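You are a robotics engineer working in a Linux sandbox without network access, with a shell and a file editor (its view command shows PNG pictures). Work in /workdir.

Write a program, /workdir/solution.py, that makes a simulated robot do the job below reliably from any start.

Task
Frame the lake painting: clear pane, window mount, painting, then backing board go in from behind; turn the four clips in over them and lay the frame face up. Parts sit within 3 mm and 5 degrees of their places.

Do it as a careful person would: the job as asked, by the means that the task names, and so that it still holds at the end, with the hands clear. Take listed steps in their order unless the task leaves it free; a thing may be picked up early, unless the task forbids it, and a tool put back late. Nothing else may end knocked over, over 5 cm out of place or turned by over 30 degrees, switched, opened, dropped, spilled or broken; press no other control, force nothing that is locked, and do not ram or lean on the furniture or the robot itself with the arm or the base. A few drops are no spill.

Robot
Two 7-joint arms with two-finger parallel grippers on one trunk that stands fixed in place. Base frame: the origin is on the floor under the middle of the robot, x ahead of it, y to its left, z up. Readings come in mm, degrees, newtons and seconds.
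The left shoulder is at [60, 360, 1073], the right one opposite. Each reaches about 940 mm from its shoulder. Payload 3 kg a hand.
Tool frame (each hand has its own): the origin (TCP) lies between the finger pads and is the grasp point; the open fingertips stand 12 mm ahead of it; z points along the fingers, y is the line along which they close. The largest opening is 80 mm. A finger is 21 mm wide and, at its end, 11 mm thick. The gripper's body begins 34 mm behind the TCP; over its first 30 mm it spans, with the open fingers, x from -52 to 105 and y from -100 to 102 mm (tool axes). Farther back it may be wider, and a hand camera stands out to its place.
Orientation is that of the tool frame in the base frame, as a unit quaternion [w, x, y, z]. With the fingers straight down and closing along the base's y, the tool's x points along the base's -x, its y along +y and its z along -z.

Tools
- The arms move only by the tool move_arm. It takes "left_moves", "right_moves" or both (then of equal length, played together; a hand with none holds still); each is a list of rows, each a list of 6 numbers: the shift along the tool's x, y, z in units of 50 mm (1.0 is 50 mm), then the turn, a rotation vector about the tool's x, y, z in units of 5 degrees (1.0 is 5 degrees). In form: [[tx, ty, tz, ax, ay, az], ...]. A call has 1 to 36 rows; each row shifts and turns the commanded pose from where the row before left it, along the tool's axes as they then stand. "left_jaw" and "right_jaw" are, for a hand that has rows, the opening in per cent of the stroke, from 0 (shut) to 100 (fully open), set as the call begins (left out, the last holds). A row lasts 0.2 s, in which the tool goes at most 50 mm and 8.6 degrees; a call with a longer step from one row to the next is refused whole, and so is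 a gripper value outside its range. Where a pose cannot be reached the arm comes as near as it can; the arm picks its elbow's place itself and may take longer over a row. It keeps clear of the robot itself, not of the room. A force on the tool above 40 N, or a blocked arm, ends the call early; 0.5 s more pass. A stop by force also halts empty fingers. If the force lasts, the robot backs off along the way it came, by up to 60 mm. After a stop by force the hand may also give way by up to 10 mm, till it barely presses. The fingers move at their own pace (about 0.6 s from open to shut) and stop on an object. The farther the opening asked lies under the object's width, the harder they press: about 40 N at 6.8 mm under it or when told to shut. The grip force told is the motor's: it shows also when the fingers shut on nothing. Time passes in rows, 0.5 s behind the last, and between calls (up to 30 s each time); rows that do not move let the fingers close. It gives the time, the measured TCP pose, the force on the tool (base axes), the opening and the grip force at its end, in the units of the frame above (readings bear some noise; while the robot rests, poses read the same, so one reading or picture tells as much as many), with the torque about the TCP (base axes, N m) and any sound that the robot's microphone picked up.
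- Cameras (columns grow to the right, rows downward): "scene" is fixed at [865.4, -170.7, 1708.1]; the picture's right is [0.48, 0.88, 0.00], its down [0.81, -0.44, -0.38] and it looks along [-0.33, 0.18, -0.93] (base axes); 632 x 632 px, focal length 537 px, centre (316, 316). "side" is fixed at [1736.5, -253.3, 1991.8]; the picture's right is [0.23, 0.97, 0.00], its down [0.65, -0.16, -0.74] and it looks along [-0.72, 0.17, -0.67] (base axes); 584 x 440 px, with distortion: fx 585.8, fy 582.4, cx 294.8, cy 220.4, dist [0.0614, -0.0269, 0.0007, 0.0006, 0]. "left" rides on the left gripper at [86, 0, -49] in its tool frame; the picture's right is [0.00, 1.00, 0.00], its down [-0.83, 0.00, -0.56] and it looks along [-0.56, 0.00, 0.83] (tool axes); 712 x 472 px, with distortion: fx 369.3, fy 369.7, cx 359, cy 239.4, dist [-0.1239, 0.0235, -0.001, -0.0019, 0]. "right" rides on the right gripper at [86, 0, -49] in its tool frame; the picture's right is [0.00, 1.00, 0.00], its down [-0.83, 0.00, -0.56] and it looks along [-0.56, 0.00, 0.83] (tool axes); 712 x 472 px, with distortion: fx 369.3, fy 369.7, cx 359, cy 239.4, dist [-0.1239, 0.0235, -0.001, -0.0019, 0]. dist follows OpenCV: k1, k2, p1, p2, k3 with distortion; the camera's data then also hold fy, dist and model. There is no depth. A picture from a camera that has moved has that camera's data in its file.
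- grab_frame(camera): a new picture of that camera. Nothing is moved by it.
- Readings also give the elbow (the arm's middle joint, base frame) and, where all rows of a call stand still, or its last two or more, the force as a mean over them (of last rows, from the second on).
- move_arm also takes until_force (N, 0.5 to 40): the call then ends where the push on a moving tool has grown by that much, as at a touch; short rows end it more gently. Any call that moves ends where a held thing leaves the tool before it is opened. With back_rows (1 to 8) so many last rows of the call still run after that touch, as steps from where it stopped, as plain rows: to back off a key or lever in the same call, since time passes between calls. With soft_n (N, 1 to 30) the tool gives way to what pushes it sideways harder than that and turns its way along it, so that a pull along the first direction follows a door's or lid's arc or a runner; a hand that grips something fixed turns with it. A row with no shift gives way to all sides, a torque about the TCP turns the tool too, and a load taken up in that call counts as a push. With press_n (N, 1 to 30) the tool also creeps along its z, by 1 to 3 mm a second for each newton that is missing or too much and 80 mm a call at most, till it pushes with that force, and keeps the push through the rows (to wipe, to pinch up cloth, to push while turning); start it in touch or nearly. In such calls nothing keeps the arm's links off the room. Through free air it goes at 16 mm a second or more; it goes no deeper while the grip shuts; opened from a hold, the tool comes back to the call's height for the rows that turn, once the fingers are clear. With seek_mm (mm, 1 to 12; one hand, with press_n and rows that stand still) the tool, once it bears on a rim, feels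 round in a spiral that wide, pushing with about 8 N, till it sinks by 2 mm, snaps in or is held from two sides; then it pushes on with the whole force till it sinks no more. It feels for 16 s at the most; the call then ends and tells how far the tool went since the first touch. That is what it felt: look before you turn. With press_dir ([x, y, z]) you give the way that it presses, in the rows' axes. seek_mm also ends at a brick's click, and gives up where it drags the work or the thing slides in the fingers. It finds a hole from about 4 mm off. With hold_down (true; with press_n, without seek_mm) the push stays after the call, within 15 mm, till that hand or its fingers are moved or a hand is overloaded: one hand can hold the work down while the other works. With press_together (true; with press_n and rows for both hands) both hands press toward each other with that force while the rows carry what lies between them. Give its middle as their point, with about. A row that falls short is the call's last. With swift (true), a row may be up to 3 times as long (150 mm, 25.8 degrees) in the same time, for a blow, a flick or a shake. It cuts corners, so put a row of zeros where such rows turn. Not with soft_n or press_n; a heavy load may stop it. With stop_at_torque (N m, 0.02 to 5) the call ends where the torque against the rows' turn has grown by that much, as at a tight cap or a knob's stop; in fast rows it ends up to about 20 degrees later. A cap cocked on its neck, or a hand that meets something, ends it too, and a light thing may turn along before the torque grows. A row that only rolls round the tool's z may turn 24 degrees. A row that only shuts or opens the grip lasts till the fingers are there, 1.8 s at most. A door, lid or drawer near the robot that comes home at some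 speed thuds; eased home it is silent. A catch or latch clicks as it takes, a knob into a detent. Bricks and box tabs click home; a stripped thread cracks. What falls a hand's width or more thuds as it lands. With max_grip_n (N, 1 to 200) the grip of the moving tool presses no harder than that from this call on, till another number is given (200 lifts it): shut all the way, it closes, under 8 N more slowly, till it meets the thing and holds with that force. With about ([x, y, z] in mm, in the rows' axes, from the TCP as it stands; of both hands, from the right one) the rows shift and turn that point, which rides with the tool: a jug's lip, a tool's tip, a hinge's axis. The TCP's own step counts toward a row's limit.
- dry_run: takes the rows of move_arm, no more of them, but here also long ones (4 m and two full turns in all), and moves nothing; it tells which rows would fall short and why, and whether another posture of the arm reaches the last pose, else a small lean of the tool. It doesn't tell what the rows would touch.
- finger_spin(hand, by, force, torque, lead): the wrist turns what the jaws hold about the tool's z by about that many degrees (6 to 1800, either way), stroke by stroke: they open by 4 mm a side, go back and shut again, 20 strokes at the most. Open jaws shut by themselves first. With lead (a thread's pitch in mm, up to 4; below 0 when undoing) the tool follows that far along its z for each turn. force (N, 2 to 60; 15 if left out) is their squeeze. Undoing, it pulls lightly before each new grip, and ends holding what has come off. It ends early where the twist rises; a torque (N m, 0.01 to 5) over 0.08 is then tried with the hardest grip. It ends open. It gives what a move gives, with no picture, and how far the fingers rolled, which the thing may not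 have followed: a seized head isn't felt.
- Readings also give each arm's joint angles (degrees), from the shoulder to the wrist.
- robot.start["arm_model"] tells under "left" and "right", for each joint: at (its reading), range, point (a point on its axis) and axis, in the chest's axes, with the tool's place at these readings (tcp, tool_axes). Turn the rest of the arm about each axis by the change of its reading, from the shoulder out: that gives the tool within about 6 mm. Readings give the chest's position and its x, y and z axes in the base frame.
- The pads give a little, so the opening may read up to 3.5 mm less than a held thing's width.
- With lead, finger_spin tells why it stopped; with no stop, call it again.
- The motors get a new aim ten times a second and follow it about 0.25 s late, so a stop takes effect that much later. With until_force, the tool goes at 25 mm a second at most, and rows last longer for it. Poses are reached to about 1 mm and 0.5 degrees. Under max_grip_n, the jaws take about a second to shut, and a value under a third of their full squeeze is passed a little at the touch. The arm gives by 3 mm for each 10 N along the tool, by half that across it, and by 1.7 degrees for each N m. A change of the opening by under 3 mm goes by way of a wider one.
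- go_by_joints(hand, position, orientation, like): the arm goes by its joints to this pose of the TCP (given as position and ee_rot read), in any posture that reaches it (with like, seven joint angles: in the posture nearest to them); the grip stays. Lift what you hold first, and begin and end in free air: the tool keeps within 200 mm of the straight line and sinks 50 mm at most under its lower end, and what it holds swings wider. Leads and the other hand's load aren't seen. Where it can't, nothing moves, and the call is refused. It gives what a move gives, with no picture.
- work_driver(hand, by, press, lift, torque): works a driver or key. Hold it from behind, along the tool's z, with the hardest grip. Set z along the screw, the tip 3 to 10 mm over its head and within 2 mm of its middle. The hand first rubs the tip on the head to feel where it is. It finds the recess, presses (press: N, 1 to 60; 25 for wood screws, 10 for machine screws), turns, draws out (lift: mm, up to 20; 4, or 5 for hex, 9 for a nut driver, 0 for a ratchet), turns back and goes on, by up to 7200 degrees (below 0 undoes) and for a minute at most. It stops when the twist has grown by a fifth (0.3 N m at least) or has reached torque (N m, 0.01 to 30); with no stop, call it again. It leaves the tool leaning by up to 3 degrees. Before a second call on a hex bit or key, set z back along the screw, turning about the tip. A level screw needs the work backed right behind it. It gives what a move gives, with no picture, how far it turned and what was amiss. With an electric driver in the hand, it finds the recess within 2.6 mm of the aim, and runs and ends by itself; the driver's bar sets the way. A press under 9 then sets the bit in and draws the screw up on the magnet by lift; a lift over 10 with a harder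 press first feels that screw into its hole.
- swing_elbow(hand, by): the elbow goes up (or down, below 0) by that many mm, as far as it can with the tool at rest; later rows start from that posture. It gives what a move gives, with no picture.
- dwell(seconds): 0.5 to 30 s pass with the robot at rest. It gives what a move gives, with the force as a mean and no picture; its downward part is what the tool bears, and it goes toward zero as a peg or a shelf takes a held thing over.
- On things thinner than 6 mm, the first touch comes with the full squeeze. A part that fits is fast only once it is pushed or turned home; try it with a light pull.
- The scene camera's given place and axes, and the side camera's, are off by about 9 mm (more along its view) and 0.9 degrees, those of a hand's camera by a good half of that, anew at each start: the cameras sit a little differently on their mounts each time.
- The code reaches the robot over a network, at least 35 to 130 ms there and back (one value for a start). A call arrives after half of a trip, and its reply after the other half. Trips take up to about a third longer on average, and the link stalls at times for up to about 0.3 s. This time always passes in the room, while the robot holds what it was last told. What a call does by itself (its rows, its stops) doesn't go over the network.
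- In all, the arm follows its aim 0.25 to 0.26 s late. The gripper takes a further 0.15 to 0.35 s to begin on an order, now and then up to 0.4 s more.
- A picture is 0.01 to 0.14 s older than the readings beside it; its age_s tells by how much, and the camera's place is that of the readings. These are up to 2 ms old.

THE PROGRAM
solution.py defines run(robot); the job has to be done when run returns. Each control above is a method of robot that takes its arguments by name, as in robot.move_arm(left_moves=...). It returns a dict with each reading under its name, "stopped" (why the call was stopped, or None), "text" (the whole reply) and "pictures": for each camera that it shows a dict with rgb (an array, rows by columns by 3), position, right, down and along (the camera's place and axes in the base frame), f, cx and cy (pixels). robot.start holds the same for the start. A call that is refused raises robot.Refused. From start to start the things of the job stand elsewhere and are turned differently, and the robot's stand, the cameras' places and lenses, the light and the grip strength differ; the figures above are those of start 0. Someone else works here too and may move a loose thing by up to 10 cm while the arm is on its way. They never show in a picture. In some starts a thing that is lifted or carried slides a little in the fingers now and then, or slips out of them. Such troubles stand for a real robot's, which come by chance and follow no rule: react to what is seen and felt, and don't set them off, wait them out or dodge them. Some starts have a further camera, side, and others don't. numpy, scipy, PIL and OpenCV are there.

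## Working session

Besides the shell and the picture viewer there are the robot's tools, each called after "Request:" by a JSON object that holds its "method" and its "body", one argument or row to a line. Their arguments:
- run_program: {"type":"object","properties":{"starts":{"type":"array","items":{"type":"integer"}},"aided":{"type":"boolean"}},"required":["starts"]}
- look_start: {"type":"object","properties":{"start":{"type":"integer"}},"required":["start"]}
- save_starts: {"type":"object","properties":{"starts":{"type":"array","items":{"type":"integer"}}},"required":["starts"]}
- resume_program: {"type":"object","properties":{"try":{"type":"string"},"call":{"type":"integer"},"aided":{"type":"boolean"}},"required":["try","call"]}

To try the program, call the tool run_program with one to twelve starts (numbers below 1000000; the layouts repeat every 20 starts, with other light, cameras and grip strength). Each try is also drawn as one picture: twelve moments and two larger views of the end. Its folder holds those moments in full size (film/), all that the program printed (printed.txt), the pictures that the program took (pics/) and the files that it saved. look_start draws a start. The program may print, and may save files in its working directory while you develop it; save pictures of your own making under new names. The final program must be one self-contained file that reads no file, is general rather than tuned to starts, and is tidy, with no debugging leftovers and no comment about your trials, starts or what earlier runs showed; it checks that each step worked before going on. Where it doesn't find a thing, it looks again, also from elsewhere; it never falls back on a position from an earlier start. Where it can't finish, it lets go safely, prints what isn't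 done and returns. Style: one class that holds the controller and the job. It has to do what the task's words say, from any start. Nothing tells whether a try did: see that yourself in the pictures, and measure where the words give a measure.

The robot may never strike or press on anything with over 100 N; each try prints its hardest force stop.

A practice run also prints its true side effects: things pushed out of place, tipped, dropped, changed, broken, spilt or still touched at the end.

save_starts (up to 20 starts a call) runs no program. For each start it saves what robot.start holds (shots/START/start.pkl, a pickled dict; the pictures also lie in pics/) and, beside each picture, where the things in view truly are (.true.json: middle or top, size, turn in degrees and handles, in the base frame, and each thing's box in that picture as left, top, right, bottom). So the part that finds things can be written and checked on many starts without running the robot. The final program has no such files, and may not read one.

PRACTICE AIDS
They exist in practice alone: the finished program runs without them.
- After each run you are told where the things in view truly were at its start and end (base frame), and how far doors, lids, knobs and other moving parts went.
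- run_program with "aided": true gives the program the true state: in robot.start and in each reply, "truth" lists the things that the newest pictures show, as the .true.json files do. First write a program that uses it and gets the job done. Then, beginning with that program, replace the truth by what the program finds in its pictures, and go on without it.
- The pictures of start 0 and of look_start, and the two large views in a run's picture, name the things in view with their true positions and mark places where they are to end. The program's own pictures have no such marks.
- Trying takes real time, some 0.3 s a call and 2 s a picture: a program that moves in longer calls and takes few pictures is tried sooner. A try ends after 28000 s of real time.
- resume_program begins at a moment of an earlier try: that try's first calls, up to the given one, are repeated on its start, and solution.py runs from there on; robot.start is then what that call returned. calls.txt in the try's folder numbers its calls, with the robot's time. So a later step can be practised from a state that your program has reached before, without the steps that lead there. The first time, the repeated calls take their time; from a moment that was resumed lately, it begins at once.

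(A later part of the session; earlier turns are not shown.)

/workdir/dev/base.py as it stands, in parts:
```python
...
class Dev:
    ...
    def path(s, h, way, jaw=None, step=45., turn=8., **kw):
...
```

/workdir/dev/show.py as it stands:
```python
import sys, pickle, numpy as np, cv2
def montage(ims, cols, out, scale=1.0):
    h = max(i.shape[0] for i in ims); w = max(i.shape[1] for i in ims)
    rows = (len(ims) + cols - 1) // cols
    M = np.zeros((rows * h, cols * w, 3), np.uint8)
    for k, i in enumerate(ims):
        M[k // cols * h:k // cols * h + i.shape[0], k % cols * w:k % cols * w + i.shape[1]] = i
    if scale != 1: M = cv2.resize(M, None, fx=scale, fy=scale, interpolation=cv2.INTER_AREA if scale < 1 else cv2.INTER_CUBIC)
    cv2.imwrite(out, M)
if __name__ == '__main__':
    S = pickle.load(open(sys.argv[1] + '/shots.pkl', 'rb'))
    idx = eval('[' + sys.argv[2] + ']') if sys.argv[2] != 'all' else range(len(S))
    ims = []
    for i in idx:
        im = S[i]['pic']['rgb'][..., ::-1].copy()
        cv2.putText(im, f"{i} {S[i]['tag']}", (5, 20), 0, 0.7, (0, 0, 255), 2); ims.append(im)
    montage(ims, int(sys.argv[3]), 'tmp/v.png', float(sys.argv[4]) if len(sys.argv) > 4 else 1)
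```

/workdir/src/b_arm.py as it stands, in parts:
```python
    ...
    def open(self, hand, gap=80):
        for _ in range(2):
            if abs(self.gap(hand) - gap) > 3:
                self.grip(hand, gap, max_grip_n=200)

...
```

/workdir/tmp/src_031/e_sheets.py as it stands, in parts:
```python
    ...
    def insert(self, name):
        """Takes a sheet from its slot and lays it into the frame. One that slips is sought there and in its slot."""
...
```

Request:
{"method": "run_program", "body": {
  "starts": [160,161,164,166,169,170,172,174,175,176,177,178]
}}

```text
start 160: the program ran to its end; ended at 712 s after 406 calls; force stops 0; side effects: none; picture: runs/035_start160/film.png
truly, at the start (base frame, mm): picture frame middle [673.0, 25.0, 769.0], turned -45.0 degrees; clear pane middle [491.0, 190.0, 829.0], turned -43.0 degrees; window mount middle [813.0, -158.0, 829.0], turned -44.0 degrees; lake painting middle [521.0, 223.0, 829.0], turned -43.0 degrees; backing board middle [843.0, -126.0, 829.0], turned -44.0 degrees; slotted block middle [503.0, 204.0, 771.0], turned -43.0 degrees; back frame clip middle [623.0, -31.0, 782.0], turned to 0.0 degrees (shut 0.0, open 90.0); kitchen scale tare button middle [650.0, 289.0, 779.0], slid to -0.0 (shut 0.0, open 2.0); left frame clip middle [599.0, 93.0, 782.0], turned to 0.0 degrees (shut 0.0, open 90.0); right frame clip middle [747.0, -43.0, 782.0], turned to 0.0 degrees (shut 0.0, open 90.0); slotted block middle [826.0, -144.0, 771.0], turned -44.0 degrees; kitchen scale middle [672.0, 389.0, 769.0], turned -45.0 degrees; sponge middle [728.0, 271.0, 776.0]; front frame clip middle [723.0, 81.0, 782.0], turned to 0.0 degrees (shut 0.0, open 90.0)
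truly, at the end (base frame, mm): picture frame middle [670.0, 17.0, 779.0], turned 136.0 degrees; clear pane middle [670.0, 18.0, 778.0], turned 136.0 degrees; window mount middle [670.0, 18.0, 776.0], turned 136.0 degrees; lake painting middle [670.0, 18.0, 774.0], turned 136.0 degrees; backing board middle [670.0, 18.0, 771.0], turned 136.0 degrees; water mister trigger middle [807.0, 603.0, 940.0], turned to -0.0 degrees (shut 0.0, open 20.0); kitchen scale middle [672.0, 389.0, 769.0], turned -45.0 degrees; water mister middle [799.0, 573.0, 872.0], turned -105.0 degrees
truly, parts that move: back frame clip turns from 0 (shut) to 90 (open) degrees: 0 at the start, 0 to 90 on the way, 89.8 at the end; kitchen scale tare button slides from 0 (shut) to 2 (open) mm: -0 at the start, -0 to -0 on the way, -0 at the end; left frame clip turns from 0 (shut) to 90 (open) degrees: 0 at the start, 0 to 90 on the way, 89.9 at the end; right frame clip turns from 0 (shut) to 90 (open) degrees: 0 at the start, 0 to 90 on the way, 90 at the end; front frame clip turns from 0 (shut) to 90 (open) degrees: 0 at the start, 0 to 90 on the way, 90 at the end; water mister trigger turns from 0 (shut) to 20 (open) degrees: -0 at the start, -0 to -0 on the way, -0 at the end
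The painting is framed.

start 161: the program ran to its end; ended at 715 s after 400 calls; force stops 0; side effects: none; picture: runs/035_start161/film.png
truly, at the start (base frame, mm): 
truly, at the end (base frame, mm): picture frame middle [731.0, 5.0, 779.0], turned 90.0 degrees; clear pane middle [732.0, 6.0, 778.0], turned 90.0 degrees; window mount middle [732.0, 4.0, 776.0], turned 90.0 degrees; lake painting middle [732.0, 6.0, 774.0], turned 90.0 degrees; backing board middle [732.0, 4.0, 771.0], turned 90.0 degrees
truly, parts that move: back frame clip turns from 0 (shut) to 90 (open) degrees: 0 at the start, 0 to 90 on the way, 88.8 at the end; left frame clip turns from 0 (shut) to 90 (open) degrees: 0 at the start, 0 to 90 on the way, 90 at the end; front frame clip turns from 0 (shut) to 90 (open) degrees: 0 at the start, 0 to 90 on the way, 90 at the end; right frame clip turns from 0 (shut) to 90 (open) degrees: 0 at the start, 0 to 90 on the way, 90 at the end; kitchen scale tare button slides from 0 (shut) to 2 (open) mm: -0 at the start, -0 to -0 on the way, -0 at the end
The painting is framed.

start 164: the program ran to its end; ended at 655 s after 384 calls; force stops 0; side effects: none; picture: runs/035_start164/film.png
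truly, at the start (base frame, mm): picture frame middle [711.0, 41.0, 769.0], turned -47.0 degrees; clear pane middle [523.0, 223.0, 829.0], turned -43.0 degrees; window mount middle [835.0, -166.0, 829.0], turned -56.0 degrees; lake painting middle [553.0, 255.0, 829.0], turned -43.0 degrees; backing board middle [871.0, -142.0, 829.0], turned -56.0 degrees; kitchen scale tare button middle [650.0, 289.0, 779.0], slid to -0.0 (shut 0.0, open 2.0); slotted block middle [535.0, 236.0, 771.0], turned -43.0 degrees; kitchen scale middle [672.0, 389.0, 769.0], turned -45.0 degrees; sponge middle [728.0, 271.0, 776.0]; left frame clip middle [639.0, 111.0, 782.0], turned to 0.0 degrees (shut 0.0, open 90.0); eraser middle [810.0, 202.0, 766.0], turned -20.0 degrees; front frame clip middle [763.0, 95.0, 782.0], turned to 0.0 degrees (shut 0.0, open 90.0); water mister trigger middle [807.0, 603.0, 940.0], turned to -0.0 degrees (shut 0.0, open 20.0); water mister middle [799.0, 573.0, 872.0], turned -105.0 degrees; back frame clip middle [659.0, -14.0, 782.0], turned to 0.0 degrees (shut 0.0, open 90.0)
truly, at the end (base frame, mm): picture frame middle [674.0, 3.0, 779.0], turned 135.0 degrees; clear pane middle [674.0, 4.0, 778.0], turned 135.0 degrees; window mount middle [675.0, 4.0, 776.0], turned 135.0 degrees; lake painting middle [675.0, 4.0, 774.0], turned 135.0 degrees; backing board middle [674.0, 4.0, 771.0], turned 135.0 degrees; kitchen scale middle [672.0, 389.0, 769.0], turned -45.0 degrees; water mister middle [799.0, 573.0, 872.0], turned -105.0 degrees
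truly, parts that move: kitchen scale tare button slides from 0 (shut) to 2 (open) mm: -0 at the start, -0 to -0 on the way, -0 at the end; left frame clip turns from 0 (shut) to 90 (open) degrees: 0 at the start, 0 to 90 on the way, 90 at the end; front frame clip turns from 0 (shut) to 90 (open) degrees: 0 at the start, 0 to 90 on the way, 89.6 at the end; water mister trigger turns from 0 (shut) to 20 (open) degrees: -0 at the start, -0 to -0 on the way, -0 at the end; back frame clip turns from 0 (shut) to 90 (open) degrees: 0 at the start, 0 to 89.5 on the way, 89.4 at the end; right frame clip turns from 0 (shut) to 90 (open) degrees: 0 at the start, 0 to 90 on the way, 90 at the end
The painting is framed.

start 166: the program ran to its end; ended at 718 s after 404 calls; force stops 0; side effects: none; picture: runs/035_start166/film.png
truly, at the start (base frame, mm): picture frame middle [568.0, -26.0, 769.0], turned -41.0 degrees; clear pane middle [436.0, 178.0, 829.0], turned -78.0 degrees; window mount middle [764.0, -238.0, 829.0], turned -23.0 degrees; lake painting middle [479.0, 188.0, 829.0], turned -78.0 degrees; backing board middle [781.0, -197.0, 829.0], turned -23.0 degrees; sponge middle [622.0, 236.0, 776.0]; kitchen scale tare button middle [544.0, 254.0, 779.0], slid to -0.0 (shut 0.0, open 2.0); kitchen scale middle [566.0, 354.0, 769.0], turned -45.0 degrees; eraser middle [704.0, 166.0, 766.0], turned -20.0 degrees; slotted block middle [454.0, 182.0, 771.0], turned -78.0 degrees; back frame clip middle [522.0, -86.0, 782.0], turned to 0.0 degrees (shut 0.0, open 90.0); front frame clip middle [614.0, 33.0, 782.0], turned to 0.0 degrees (shut 0.0, open 90.0); right frame clip middle [647.0, -89.0, 782.0], turned to 0.0 degrees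 (shut 0.0, open 90.0); water mister trigger middle [701.0, 567.0, 940.0], turned to -0.0 degrees (shut 0.0, open 20.0); left frame clip middle [489.0, 36.0, 782.0], turned to 0.0 degrees (shut 0.0, open 90.0); water mister middle [693.0, 538.0, 872.0], turned -105.0 degrees
truly, at the end (base frame, mm): picture frame middle [564.0, -23.0, 779.0], turned 135.0 degrees; clear pane middle [565.0, -23.0, 778.0], turned 135.0 degrees; window mount middle [564.0, -23.0, 776.0], turned 135.0 degrees; lake painting middle [564.0, -23.0, 774.0], turned 135.0 degrees; backing board middle [565.0, -23.0, 771.0], turned 135.0 degrees; water mister trigger middle [701.0, 567.0, 940.0], turned to -0.0 degrees (shut 0.0, open 20.0); water mister middle [693.0, 538.0, 872.0], turned -105.0 degrees; kitchen scale middle [566.0, 354.0, 769.0], turned -45.0 degrees; kitchen scale tare button middle [544.0, 254.0, 779.0], slid to -0.0 (shut 0.0, open 2.0)
truly, parts that move: kitchen scale tare button slides from 0 (shut) to 2 (open) mm: -0 at the start, -0 to -0 on the way, -0 at the end; back frame clip turns from 0 (shut) to 90 (open) degrees: 0 at the start, 0 to 90 on the way, 88.3 at the end; front frame clip turns from 0 (shut) to 90 (open) degrees: 0 at the start, 0 to 90 on the way, 89.8 at the end; right frame clip turns from 0 (shut) to 90 (open) degrees: 0 at the start, 0 to 90 on the way, 90 at the end; water mister trigger turns from 0 (shut) to 20 (open) degrees: -0 at the start, -0 to -0 on the way, -0 at the end; left frame clip turns from 0 (shut) to 90 (open) degrees: 0 at the start, 0 to 90 on the way, 89.9 at the end
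The painting is framed.

start 169: the program ran to its end; ended at 663 s after 377 calls; force stops 0; side effects: none; picture: runs/035_start169/film.png
truly, at the start (base frame, mm): picture frame middle [610.0, -67.0, 769.0], turned -48.0 degrees; clear pane middle [459.0, 89.0, 829.0], turned -14.0 degrees; window mount middle [796.0, -322.0, 829.0], turned -41.0 degrees; lake painting middle [469.0, 132.0, 829.0], turned -14.0 degrees; backing board middle [825.0, -289.0, 829.0], turned -41.0 degrees; kitchen scale tare button middle [614.0, 183.0, 779.0], slid to -0.0 (shut 0.0, open 2.0); left frame clip middle [539.0, 4.0, 782.0], turned to 0.0 degrees (shut 0.0, open 90.0); slotted block middle [463.0, 107.0, 771.0], turned -14.0 degrees; sponge middle [692.0, 165.0, 776.0]; front frame clip middle [662.0, -13.0, 782.0], turned to 0.0 degrees (shut 0.0, open 90.0); back frame clip middle [557.0, -121.0, 782.0], turned to 0.0 degrees (shut 0.0, open 90.0); kitchen scale middle [636.0, 283.0, 769.0], turned -45.0 degrees; eraser middle [774.0, 96.0, 766.0], turned -20.0 degrees; right frame clip middle [680.0, -138.0, 782.0], turned to 0.0 degrees (shut 0.0, open 90.0); slotted block middle [808.0, -308.0, 771.0], turned -41.0 degrees; steel ruler middle [827.0, -35.0, 761.0], turned -43.0 degrees
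truly, at the end (base frame, mm): picture frame middle [605.0, -71.0, 779.0], turned 135.0 degrees; clear pane middle [605.0, -70.0, 778.0], turned 135.0 degrees; window mount middle [605.0, -70.0, 776.0], turned 135.0 degrees; lake painting middle [606.0, -70.0, 774.0], turned 135.0 degrees; backing board middle [605.0, -70.0, 771.0], turned 135.0 degrees; water mister middle [763.0, 467.0, 872.0], turned -105.0 degrees
truly, parts that move: kitchen scale tare button slides from 0 (shut) to 2 (open) mm: -0 at the start, -0 to -0 on the way, -0 at the end; left frame clip turns from 0 (shut) to 90 (open) degrees: 0 at the start, 0 to 90 on the way, 89.9 at the end; front frame clip turns from 0 (shut) to 90 (open) degrees: 0 at the start, 0 to 90 on the way, 89.8 at the end; back frame clip turns from 0 (shut) to 90 (open) degrees: 0 at the start, 0 to 89.8 on the way, 89.6 at the end; right frame clip turns from 0 (shut) to 90 (open) degrees: 0 at the start, 0 to 90 on the way, 90 at the end
The painting is framed.

start 170: the program ran to its end; ended at 703 s after 406 calls; force stops 0; side effects: none; picture: runs/035_start170/film.png
truly, at the start (base frame, mm): picture frame middle [682.0, -8.0, 769.0], turned -47.0 degrees; clear pane middle [532.0, 174.0, 829.0], turned -52.0 degrees; window mount middle [803.0, -289.0, 829.0], turned -43.0 degrees; lake painting middle [566.0, 201.0, 829.0], turned -52.0 degrees; backing board middle [833.0, -257.0, 829.0], turned -43.0 degrees; kitchen scale tare button middle [650.0, 219.0, 779.0], slid to -0.0 (shut 0.0, open 2.0); sponge middle [728.0, 201.0, 776.0]; slotted block middle [546.0, 185.0, 771.0], turned -52.0 degrees; kitchen scale middle [672.0, 318.0, 769.0], turned -45.0 degrees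; left frame clip middle [610.0, 62.0, 782.0], turned to 0.0 degrees (shut 0.0, open 90.0); front frame clip middle [734.0, 47.0, 782.0], turned to 0.0 degrees (shut 0.0, open 90.0); eraser middle [810.0, 131.0, 766.0], turned -20.0 degrees; back frame clip middle [630.0, -63.0, 782.0], turned to 0.0 degrees (shut 0.0, open 90.0); water mister middle [799.0, 502.0, 872.0], turned -105.0 degrees; right frame clip middle [754.0, -78.0, 782.0], turned to 0.0 degrees (shut 0.0, open 90.0); steel ruler middle [863.0, 0.0, 761.0], turned -43.0 degrees
truly, at the end (base frame, mm): picture frame middle [648.0, -38.0, 779.0], turned 135.0 degrees; clear pane middle [648.0, -37.0, 778.0], turned 135.0 degrees; window mount middle [647.0, -37.0, 776.0], turned 135.0 degrees; lake painting middle [648.0, -38.0, 774.0], turned 135.0 degrees; backing board middle [647.0, -37.0, 771.0], turned 135.0 degrees; water mister middle [799.0, 502.0, 872.0], turned -105.0 degrees
truly, parts that move: kitchen scale tare button slides from 0 (shut) to 2 (open) mm: -0 at the start, -0 to -0 on the way, -0 at the end; left frame clip turns from 0 (shut) to 90 (open) degrees: 0 at the start, 0 to 89.6 on the way, 89.6 at the end; front frame clip turns from 0 (shut) to 90 (open) degrees: 0 at the start, 0 to 90 on the way, 89.6 at the end; back frame clip turns from 0 (shut) to 90 (open) degrees: 0 at the start, 0 to 89.6 on the way, 89.3 at the end; right frame clip turns from 0 (shut) to 90 (open) degrees: 0 at the start, 0 to 90 on the way, 90 at the end
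The painting is framed.

start 172: the program ran to its end; ended at 695 s after 402 calls; force stops 0; side effects: none; picture: runs/035_start172/film.png
truly, at the start (base frame, mm): 
truly, at the end (base frame, mm): picture frame middle [665.0, -59.0, 779.0], turned 136.0 degrees; clear pane middle [665.0, -58.0, 778.0], turned 136.0 degrees; window mount middle [665.0, -58.0, 776.0], turned 136.0 degrees; lake painting middle [665.0, -58.0, 774.0], turned 136.0 degrees; backing board middle [666.0, -58.0, 771.0], turned 136.0 degrees; water mister middle [799.0, 502.0, 872.0], turned -105.0 degrees
truly, parts that move: back frame clip turns from 0 (shut) to 90 (open) degrees: 0 at the start, 0 to 90 on the way, 88.7 at the end; left frame clip turns from 0 (shut) to 90 (open) degrees: 0 at the start, 0 to 89.8 on the way, 89.8 at the end; front frame clip turns from 0 (shut) to 90 (open) degrees: 0 at the start, 0 to 90 on the way, 89.9 at the end; right frame clip turns from 0 (shut) to 90 (open) degrees: 0 at the start, 0 to 89.8 on the way, 89.8 at the end; kitchen scale tare button slides from 0 (shut) to 2 (open) mm: -0 at the start, -0 to -0 on the way, -0 at the end; water mister trigger turns from 0 (shut) to 20 (open) degrees: -0 at the start, -0 to -0 on the way, -0 at the end
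The painting is framed.

start 174: the program ran to its end; ended at 684 s after 409 calls; force stops 0; side effects: none; picture: runs/035_start174/film.png
truly, at the start (base frame, mm): 
truly, at the end (base frame, mm): picture frame middle [579.0, 32.0, 779.0], turned 135.0 degrees; clear pane middle [580.0, 33.0, 778.0], turned 135.0 degrees; window mount middle [580.0, 33.0, 776.0], turned 135.0 degrees; lake painting middle [580.0, 33.0, 774.0], turned 135.0 degrees; backing board middle [579.0, 33.0, 771.0], turned 135.0 degrees; water mister trigger middle [701.0, 638.0, 940.0], turned to -0.0 degrees (shut 0.0, open 20.0); water mister middle [693.0, 608.0, 872.0], turned -105.0 degrees; kitchen scale middle [566.0, 424.0, 769.0], turned -45.0 degrees; kitchen scale tare button middle [544.0, 325.0, 779.0], slid to -0.0 (shut 0.0, open 2.0); sponge middle [622.0, 307.0, 776.0]
truly, parts that move: back frame clip turns from 0 (shut) to 90 (open) degrees: 0 at the start, 0 to 89.9 on the way, 88.6 at the end; left frame clip turns from 0 (shut) to 90 (open) degrees: 0 at the start, 0 to 89.9 on the way, 89.9 at the end; front frame clip turns from 0 (shut) to 90 (open) degrees: 0 at the start, 0 to 89.6 on the way, 89.3 at the end; right frame clip turns from 0 (shut) to 90 (open) degrees: 0 at the start, 0 to 89.8 on the way, 89.8 at the end; kitchen scale tare button slides from 0 (shut) to 2 (open) mm: -0 at the start, -0 to -0 on the way, -0 at the end; water mister trigger turns from 0 (shut) to 20 (open) degrees: -0 at the start, -0 to -0 on the way, -0 at the end
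The painting is framed.

start 175: the program ran to its end; ended at 676 s after 394 calls; force stops 0; side effects: none; picture: runs/035_start175/film.png
truly, at the start (base frame, mm): picture frame middle [591.0, -26.0, 769.0], turned -52.0 degrees; clear pane middle [426.0, 170.0, 829.0], turned -46.0 degrees; window mount middle [761.0, -190.0, 829.0], turned -75.0 degrees; lake painting middle [458.0, 201.0, 829.0], turned -46.0 degrees; backing board middle [803.0, -178.0, 829.0], turned -75.0 degrees; kitchen scale tare button middle [544.0, 254.0, 779.0], slid to -0.0 (shut 0.0, open 2.0); sponge middle [622.0, 236.0, 776.0]; kitchen scale middle [566.0, 354.0, 769.0], turned -45.0 degrees; eraser middle [704.0, 166.0, 766.0], turned -20.0 degrees; slotted block middle [440.0, 183.0, 771.0], turned -46.0 degrees; left frame clip middle [526.0, 50.0, 782.0], turned to 0.0 degrees (shut 0.0, open 90.0); front frame clip middle [647.0, 24.0, 782.0], turned to 0.0 degrees (shut 0.0, open 90.0); water mister middle [693.0, 538.0, 872.0], turned -105.0 degrees; right frame clip middle [657.0, -102.0, 782.0], turned to 0.0 degrees (shut 0.0, open 90.0); steel ruler middle [757.0, 36.0, 761.0], turned -43.0 degrees; slotted block middle [779.0, -185.0, 771.0], turned -75.0 degrees
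truly, at the end (base frame, mm): picture frame middle [575.0, -38.0, 779.0], turned 135.0 degrees; clear pane middle [576.0, -37.0, 778.0], turned 135.0 degrees; window mount middle [576.0, -37.0, 776.0], turned 135.0 degrees; lake painting middle [576.0, -37.0, 774.0], turned 135.0 degrees; backing board middle [576.0, -37.0, 771.0], turned 135.0 degrees; water mister middle [693.0, 538.0, 872.0], turned -105.0 degrees; kitchen scale middle [566.0, 354.0, 769.0], turned -45.0 degrees; kitchen scale tare button middle [544.0, 254.0, 779.0], slid to -0.0 (shut 0.0, open 2.0)
truly, parts that move: kitchen scale tare button slides from 0 (shut) to 2 (open) mm: -0 at the start, -0 to -0 on the way, -0 at the end; left frame clip turns from 0 (shut) to 90 (open) degrees: 0 at the start, 0 to 90 on the way, 90 at the end; front frame clip turns from 0 (shut) to 90 (open) degrees: 0 at the start, 0 to 89.8 on the way, 89.8 at the end; right frame clip turns from 0 (shut) to 90 (open) degrees: 0 at the start, 0 to 90 on the way, 90 at the end; back frame clip turns from 0 (shut) to 90 (open) degrees: 0 at the start, 0 to 90 on the way, 90 at the end; water mister trigger turns from 0 (shut) to 20 (open) degrees: -0 at the start, -0 to -0 on the way, -0 at the end
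The painting is framed.

start 176: the program ran to its end; ended at 647 s after 370 calls; force stops 0; side effects: none; picture: runs/035_start176/film.png
truly, at the start (base frame, mm): 
truly, at the end (base frame, mm): picture frame middle [532.0, 60.0, 779.0], turned 90.0 degrees; clear pane middle [533.0, 60.0, 778.0], turned 90.0 degrees; window mount middle [533.0, 60.0, 776.0], turned 90.0 degrees; lake painting middle [533.0, 60.0, 774.0], turned 90.0 degrees; backing board middle [533.0, 60.0, 771.0], turned 90.0 degrees; slotted block middle [542.0, 299.0, 771.0], turned -70.0 degrees
truly, parts that move: right frame clip turns from 0 (shut) to 90 (open) degrees: 0 at the start, 0 to 89.5 on the way, 89.5 at the end; back frame clip turns from 0 (shut) to 90 (open) degrees: 0 at the start, 0 to 90 on the way, 90 at the end; front frame clip turns from 0 (shut) to 90 (open) degrees: 0 at the start, 0 to 90 on the way, 89.8 at the end; left frame clip turns from 0 (shut) to 90 (open) degrees: 0 at the start, 0 to 90 on the way, 90 at the end; kitchen scale tare button slides from 0 (shut) to 2 (open) mm: -0 at the start, -0 to -0 on the way, -0 at the end
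The painting is framed.

start 177: the program ran to its end; ended at 685 s after 400 calls; force stops 0; side effects: none; picture: runs/035_start177/film.png
truly, at the start (base frame, mm): 
truly, at the end (base frame, mm): picture frame middle [598.0, 10.0, 779.0], turned 136.0 degrees; clear pane middle [598.0, 11.0, 778.0], turned 136.0 degrees; window mount middle [598.0, 10.0, 776.0], turned 136.0 degrees; lake painting middle [598.0, 10.0, 774.0], turned 136.0 degrees; backing board middle [598.0, 10.0, 771.0], turned 136.0 degrees; water mister middle [728.0, 573.0, 872.0], turned -105.0 degrees; kitchen scale middle [601.0, 389.0, 769.0], turned -45.0 degrees; kitchen scale tare button middle [579.0, 289.0, 779.0], slid to -0.0 (shut 0.0, open 2.0)
truly, parts that move: back frame clip turns from 0 (shut) to 90 (open) degrees: 0 at the start, 0 to 90 on the way, 88.9 at the end; left frame clip turns from 0 (shut) to 90 (open) degrees: 0 at the start, 0 to 90 on the way, 90 at the end; front frame clip turns from 0 (shut) to 90 (open) degrees: 0 at the start, 0 to 90 on the way, 89.2 at the end; right frame clip turns from 0 (shut) to 90 (open) degrees: 0 at the start, 0 to 90 on the way, 90 at the end; kitchen scale tare button slides from 0 (shut) to 2 (open) mm: -0 at the start, -0 to -0 on the way, -0 at the end
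The painting is framed.

start 178: the program ran to its end; ended at 670 s after 388 calls; force stops 0; side effects: none; picture: runs/035_start178/film.png
truly, at the start (base frame, mm): picture frame middle [604.0, -106.0, 769.0], turned -43.0 degrees; clear pane middle [424.0, 143.0, 829.0], turned -38.0 degrees; window mount middle [731.0, -295.0, 829.0], turned -55.0 degrees; lake painting middle [451.0, 178.0, 829.0], turned -38.0 degrees; backing board middle [767.0, -270.0, 829.0], turned -55.0 degrees; water mister trigger middle [701.0, 496.0, 940.0], turned to -0.0 degrees (shut 0.0, open 20.0); sponge middle [622.0, 165.0, 776.0]; kitchen scale tare button middle [544.0, 183.0, 779.0], slid to -0.0 (shut 0.0, open 2.0); kitchen scale middle [566.0, 283.0, 769.0], turned -45.0 degrees; water mister middle [693.0, 467.0, 872.0], turned -105.0 degrees; back frame clip middle [556.0, -163.0, 782.0], turned to 0.0 degrees (shut 0.0, open 90.0); right frame clip middle [680.0, -172.0, 782.0], turned to 0.0 degrees (shut 0.0, open 90.0); eraser middle [704.0, 95.0, 766.0], turned -20.0 degrees; slotted block middle [747.0, -284.0, 771.0], turned -55.0 degrees; slotted block middle [436.0, 158.0, 771.0], turned -38.0 degrees; front frame clip middle [653.0, -49.0, 782.0], turned to 0.0 degrees (shut 0.0, open 90.0)
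truly, at the end (base frame, mm): picture frame middle [595.0, -119.0, 779.0], turned 125.0 degrees; clear pane middle [595.0, -118.0, 778.0], turned 125.0 degrees; window mount middle [595.0, -118.0, 776.0], turned 125.0 degrees; lake painting middle [596.0, -119.0, 774.0], turned 125.0 degrees; backing board middle [595.0, -118.0, 771.0], turned 125.0 degrees; water mister middle [693.0, 467.0, 872.0], turned -105.0 degrees; kitchen scale middle [566.0, 283.0, 769.0], turned -45.0 degrees
truly, parts that move: water mister trigger turns from 0 (shut) to 20 (open) degrees: -0 at the start, -0 to -0 on the way, -0 at the end; kitchen scale tare button slides from 0 (shut) to 2 (open) mm: -0 at the start, -0 to -0 on the way, -0 at the end; back frame clip turns from 0 (shut) to 90 (open) degrees: 0 at the start, 0 to 89.8 on the way, 89.3 at the end; right frame clip turns from 0 (shut) to 90 (open) degrees: 0 at the start, 0 to 90 on the way, 90 at the end; front frame clip turns from 0 (shut) to 90 (open) degrees: 0 at the start, 0 to 90 on the way, 89.7 at the end; left frame clip turns from 0 (shut) to 90 (open) degrees: 0 at the start, 0 to 90 on the way, 90 at the end
The painting is framed.
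```

```bash
cd /workdir; python3 dev/sumry.py 035 | cut -c1-330; grep -h -B1 "\] check" runs/035_*/notes.txt | cut -c1-120
```

```text
035_start160 P-0.8 |l25 1.4 CAUGHT2/24 S(0 -6 2° 1.00) f0.6 |r17 1.4 f0.1 |l25 1.2 S(-0 -3 5° 0.89) f0.6 |r25 2.4 S(-1 -3 -3° 0.95) f-1.1 flip l(-20,180,22,-180,140) landed 5.63 low 21.10
035_start161 |lt1317 1.7 f0.1 |rt-1317 1.3 f-0.3 |lt1325 1.4 f0.1 |rt-1325 2.5 f-0.7 flip r(20,0,22,-180,140) landed 3.23 low 22.10
035_start164 |l25 1.5 f-0.4 |r17 1.4 f-0.7 |l25 1.2 f-1.6 |rt2617 2.4 f-1.4 flip l(20,180,22,-180,140) landed 1.53 low 22.20
035_start166 P-0.8 |l25 1.6 REFUSED go_by_joints it found no way there; nothing moved REFUSED go_by_joints it found no way there; nothing moved REFUSED go_by_joints it found no way there; nothing moved f-0.3 |r17 1.3 f-0.8 |l25 1.5 S(-0 -5 0° 0.81) f!-4.5 S(0 6 -0° 0.93) f0.7 |r25 2.5 CAUGHT3/25 S(5 -20 1° 0.97) f-1.1 flip l(-20
035_start169 P-1.0 |l25 1.2 f0.2 |r17 1.4 f-0.6 |l25 1.4 f-0.2 |r25 2.7 REFUSED go_by_joints it found no way there; nothing moved f-1.2 flip l(-20,180,22,-180,140) landed -0.17 low 23.20
035_start170 |l25 1.4 f0.3 |r17 1.0 f7.3 f0.0 |l25 1.0 f-0.7 |r25 2.1 CAUGHT0/27 S(-9 -30 -3° 0.97) f-2.4 flip l(-20,180,22,-180,140) landed 0.63 low 22.50
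035_start172 |l25 1.5 f0.4 |r17 1.2 CAUGHT7/24 S(-0 -3 -3° 1.00) f-0.2 |l25 1.5 S(-1 -2 2° 0.91) f0.1 |rt1325 2.9 f-1.2 flip l(-20,180,22,-180,140) landed 1.03 low 22.30
035_start174 |l25 1.3 f-0.2 |r17 1.3 f-0.3 |l25 1.3 S(-0 -4 0° 0.73) f!-3.8 REFUSED go_by_joints it found no way there; nothing moved S(1 4 0° 0.92) f0.7 |r25 2.5 f-2.1 flip l(-20,180,22,-180,140) landed 5.13 low 21.60
035_start175 P-1.0 |l25 1.3 f0.2 |r17 1.5 f-0.5 |l25 1.6 f-0.0 |r25 2.5 REFUSED go_by_joints it found no way there; nothing moved f-1.6 flip l(-20,180,22,-180,140) landed 3.13 low 21.60
035_start176 |l25 1.5 f-0.1 |r17 1.3 f-1.6 |l25 1.6 f-0.8 |r25 2.7 f-1.8 flip r(20,0,22,180,140) landed 1.93 low 22.00
035_start177 |l25 1.5 f0.5 |r17 1.5 f-0.4 |l25 1.5 f-0.1 |r25 2.6 f-1.5 flip l(-20,180,22,-180,140) landed 1.13 low 22.30
035_start178 P-1.1 |l25 1.4 f0.3 |r17 1.2 f0.3 |l25 1.4 S(-0 -4 -0° 0.82) f-3.4 |r25 2.5 f-0.4 flip l(-20,0,27,169,140) landed 3.43 low 22.90
[385 t=665] frame left [625.19 -28.28 776.25] -44.85 29 0.85 #48
[385 t=665] check (np.float64(4.1232791770026145), np.float64(0.35266207436724784))
--
[378 t=667] frame right [670.16   8.79 777.6 ] -92.71 31 0.94 #48
[378 t=667] check (np.float64(2.3736439320958658), np.float64(0.0027139233443763595))
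--
[363 t=611] frame left [630.72 -33.04 776.31] -49.32 30 1.00 #48
[363 t=611] check (np.float64(3.522361273759269), np.float64(0.032324772394223794))
--
[384 t=671] frame left [528.7  -73.93 776.21] -39.32 31 0.94 #52
[384 t=671] check (np.float64(4.24422664338526), np.float64(0.21516096405621926))
--
[356 t=616] frame left [ 563.2  -106.86  775.86] -49.40 30 0.88 #48
[356 t=616] check (np.float64(2.669114608772578), np.float64(0.12218497207111896))
--
[385 t=656] frame left [605.38 -79.89 776.29] -47.39 30 0.86 #52
[385 t=656] check (np.float64(3.621277678052223), np.float64(0.06841510980789757))
--
[381 t=650] frame left [624.74 -99.   776.17] -46.75 28 0.82 #50
[381 t=650] check (np.float64(3.335875719748395), np.float64(0.3004402883615909))
--
[388 t=638] frame left [543.07 -16.02 776.73] -39.11 31 0.94 #52
[388 t=638] check (np.float64(2.507459938194614), np.float64(0.03102609129813098))
--
[372 t=628] frame left [528.35 -74.35 775.71] -51.63 30 0.88 #48
[372 t=628] check (np.float64(2.819951067304674), np.float64(0.2385900151697271))
--
[350 t=600] frame right [470.    55.97 778.26] -86.25 29 0.91 #48
[350 t=600] check (np.float64(1.052857579948043), np.float64(0.5789224193994886))
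--
[378 t=636] frame left [551.44 -28.96 776.18] -50.38 26 0.81 #48
[378 t=636] check (np.float64(3.0937954264836325), np.float64(0.6492571079346262))
--
[368 t=624] frame left [ 547.69 -166.27  776.09] -44.17 31 0.97 #48
[368 t=624] check (np.float64(3.0835839276495687), np.float64(0.20038444346867965))
```

```bash
cd /workdir && for s in 166 174 178; do grep -E "\] (sheet|observe|floor|picked)" runs/035_start$s/notes.txt | awk '/picked painting/{f=1} /picked backing/{f=0} f' | cut -c1-110; done
```

```text
[185 t=321] picked painting left (34, 0, 180, 25.0) 1.50 30.70
[190 t=343] observe [ 60 130 330] 0.16 0.00
[193 t=346] sheet [-0.28 -0.03] -0.14 1.00 32 1.00 #28
[197 t=350] sheet [ 0.03 -5.1 ] 0.10 0.81 26 0.81 #30
[200 t=356] floor False -4.48 [0.1, 0.2, 0.1]
[202 t=361] observe [200 130 330] 0.23 0.00
[204 t=362] sheet [0.17 5.92] -0.14 0.93 26 0.93 #32
[208 t=368] sheet [ 0.28 -0.43] 0.23 0.78 21 0.78 #34
[210 t=372] floor True 0.65 [0.2, -0.5, -0.5]
[179 t=298] picked painting left (34, 0, 180, 25.0) 1.30 32.80
[184 t=320] observe [130 130 330] 0.21 0.00
[187 t=322] sheet [-0.01 -1.16] 0.14 0.94 29 0.94 #28
[191 t=327] sheet [-0.12 -3.81] 0.04 0.73 24 0.73 #30
[194 t=332] floor False -3.76 [0.3, 0.1, 0.3]
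[199 t=340] observe [200  60 340] 0.36 0.00
[201 t=341] sheet [0.56 4.42] 0.05 0.92 23 0.92 #32
[205 t=346] sheet [-0.21  0.05] -0.23 0.95 21 0.95 #34
[209 t=351] floor True 0.68 [0.1, -0.3, -0.3]
[177 t=292] picked painting left (34, 0, 180, 25.0) 1.40 37.00
[183 t=318] observe [ 60 130 330] 0.16 0.00
[186 t=320] sheet [0.15 0.27] 0.40 0.97 32 0.97 #28
[190 t=326] sheet [-0.12 -4.13] -0.12 0.82 27 0.82 #30
[193 t=331] floor True -3.44 [-0.2, 0.0, 0.2]
```

```bash
cd /workdir && python3 - <<'EOF'
import sys,pickle,cv2
sys.path.insert(0,'dev')
from show import montage
ims=[]
for s,idx in ((166,(28,30)),(174,(30,)),(178,(30,))):
    S=pickle.load(open(f'runs/035_start{s}/shows.pkl','rb'))
    for i in idx:
        im=cv2.imdecode(S[i],1); ims.append(cv2.resize(im[110:560,300:820],None,fx=1.25,fy=1.25,interpolation=cv2.INTER_CUBIC))
montage(ims,2,'tmp/v.png',1.0)
EOF
```

```text
(no output)
```

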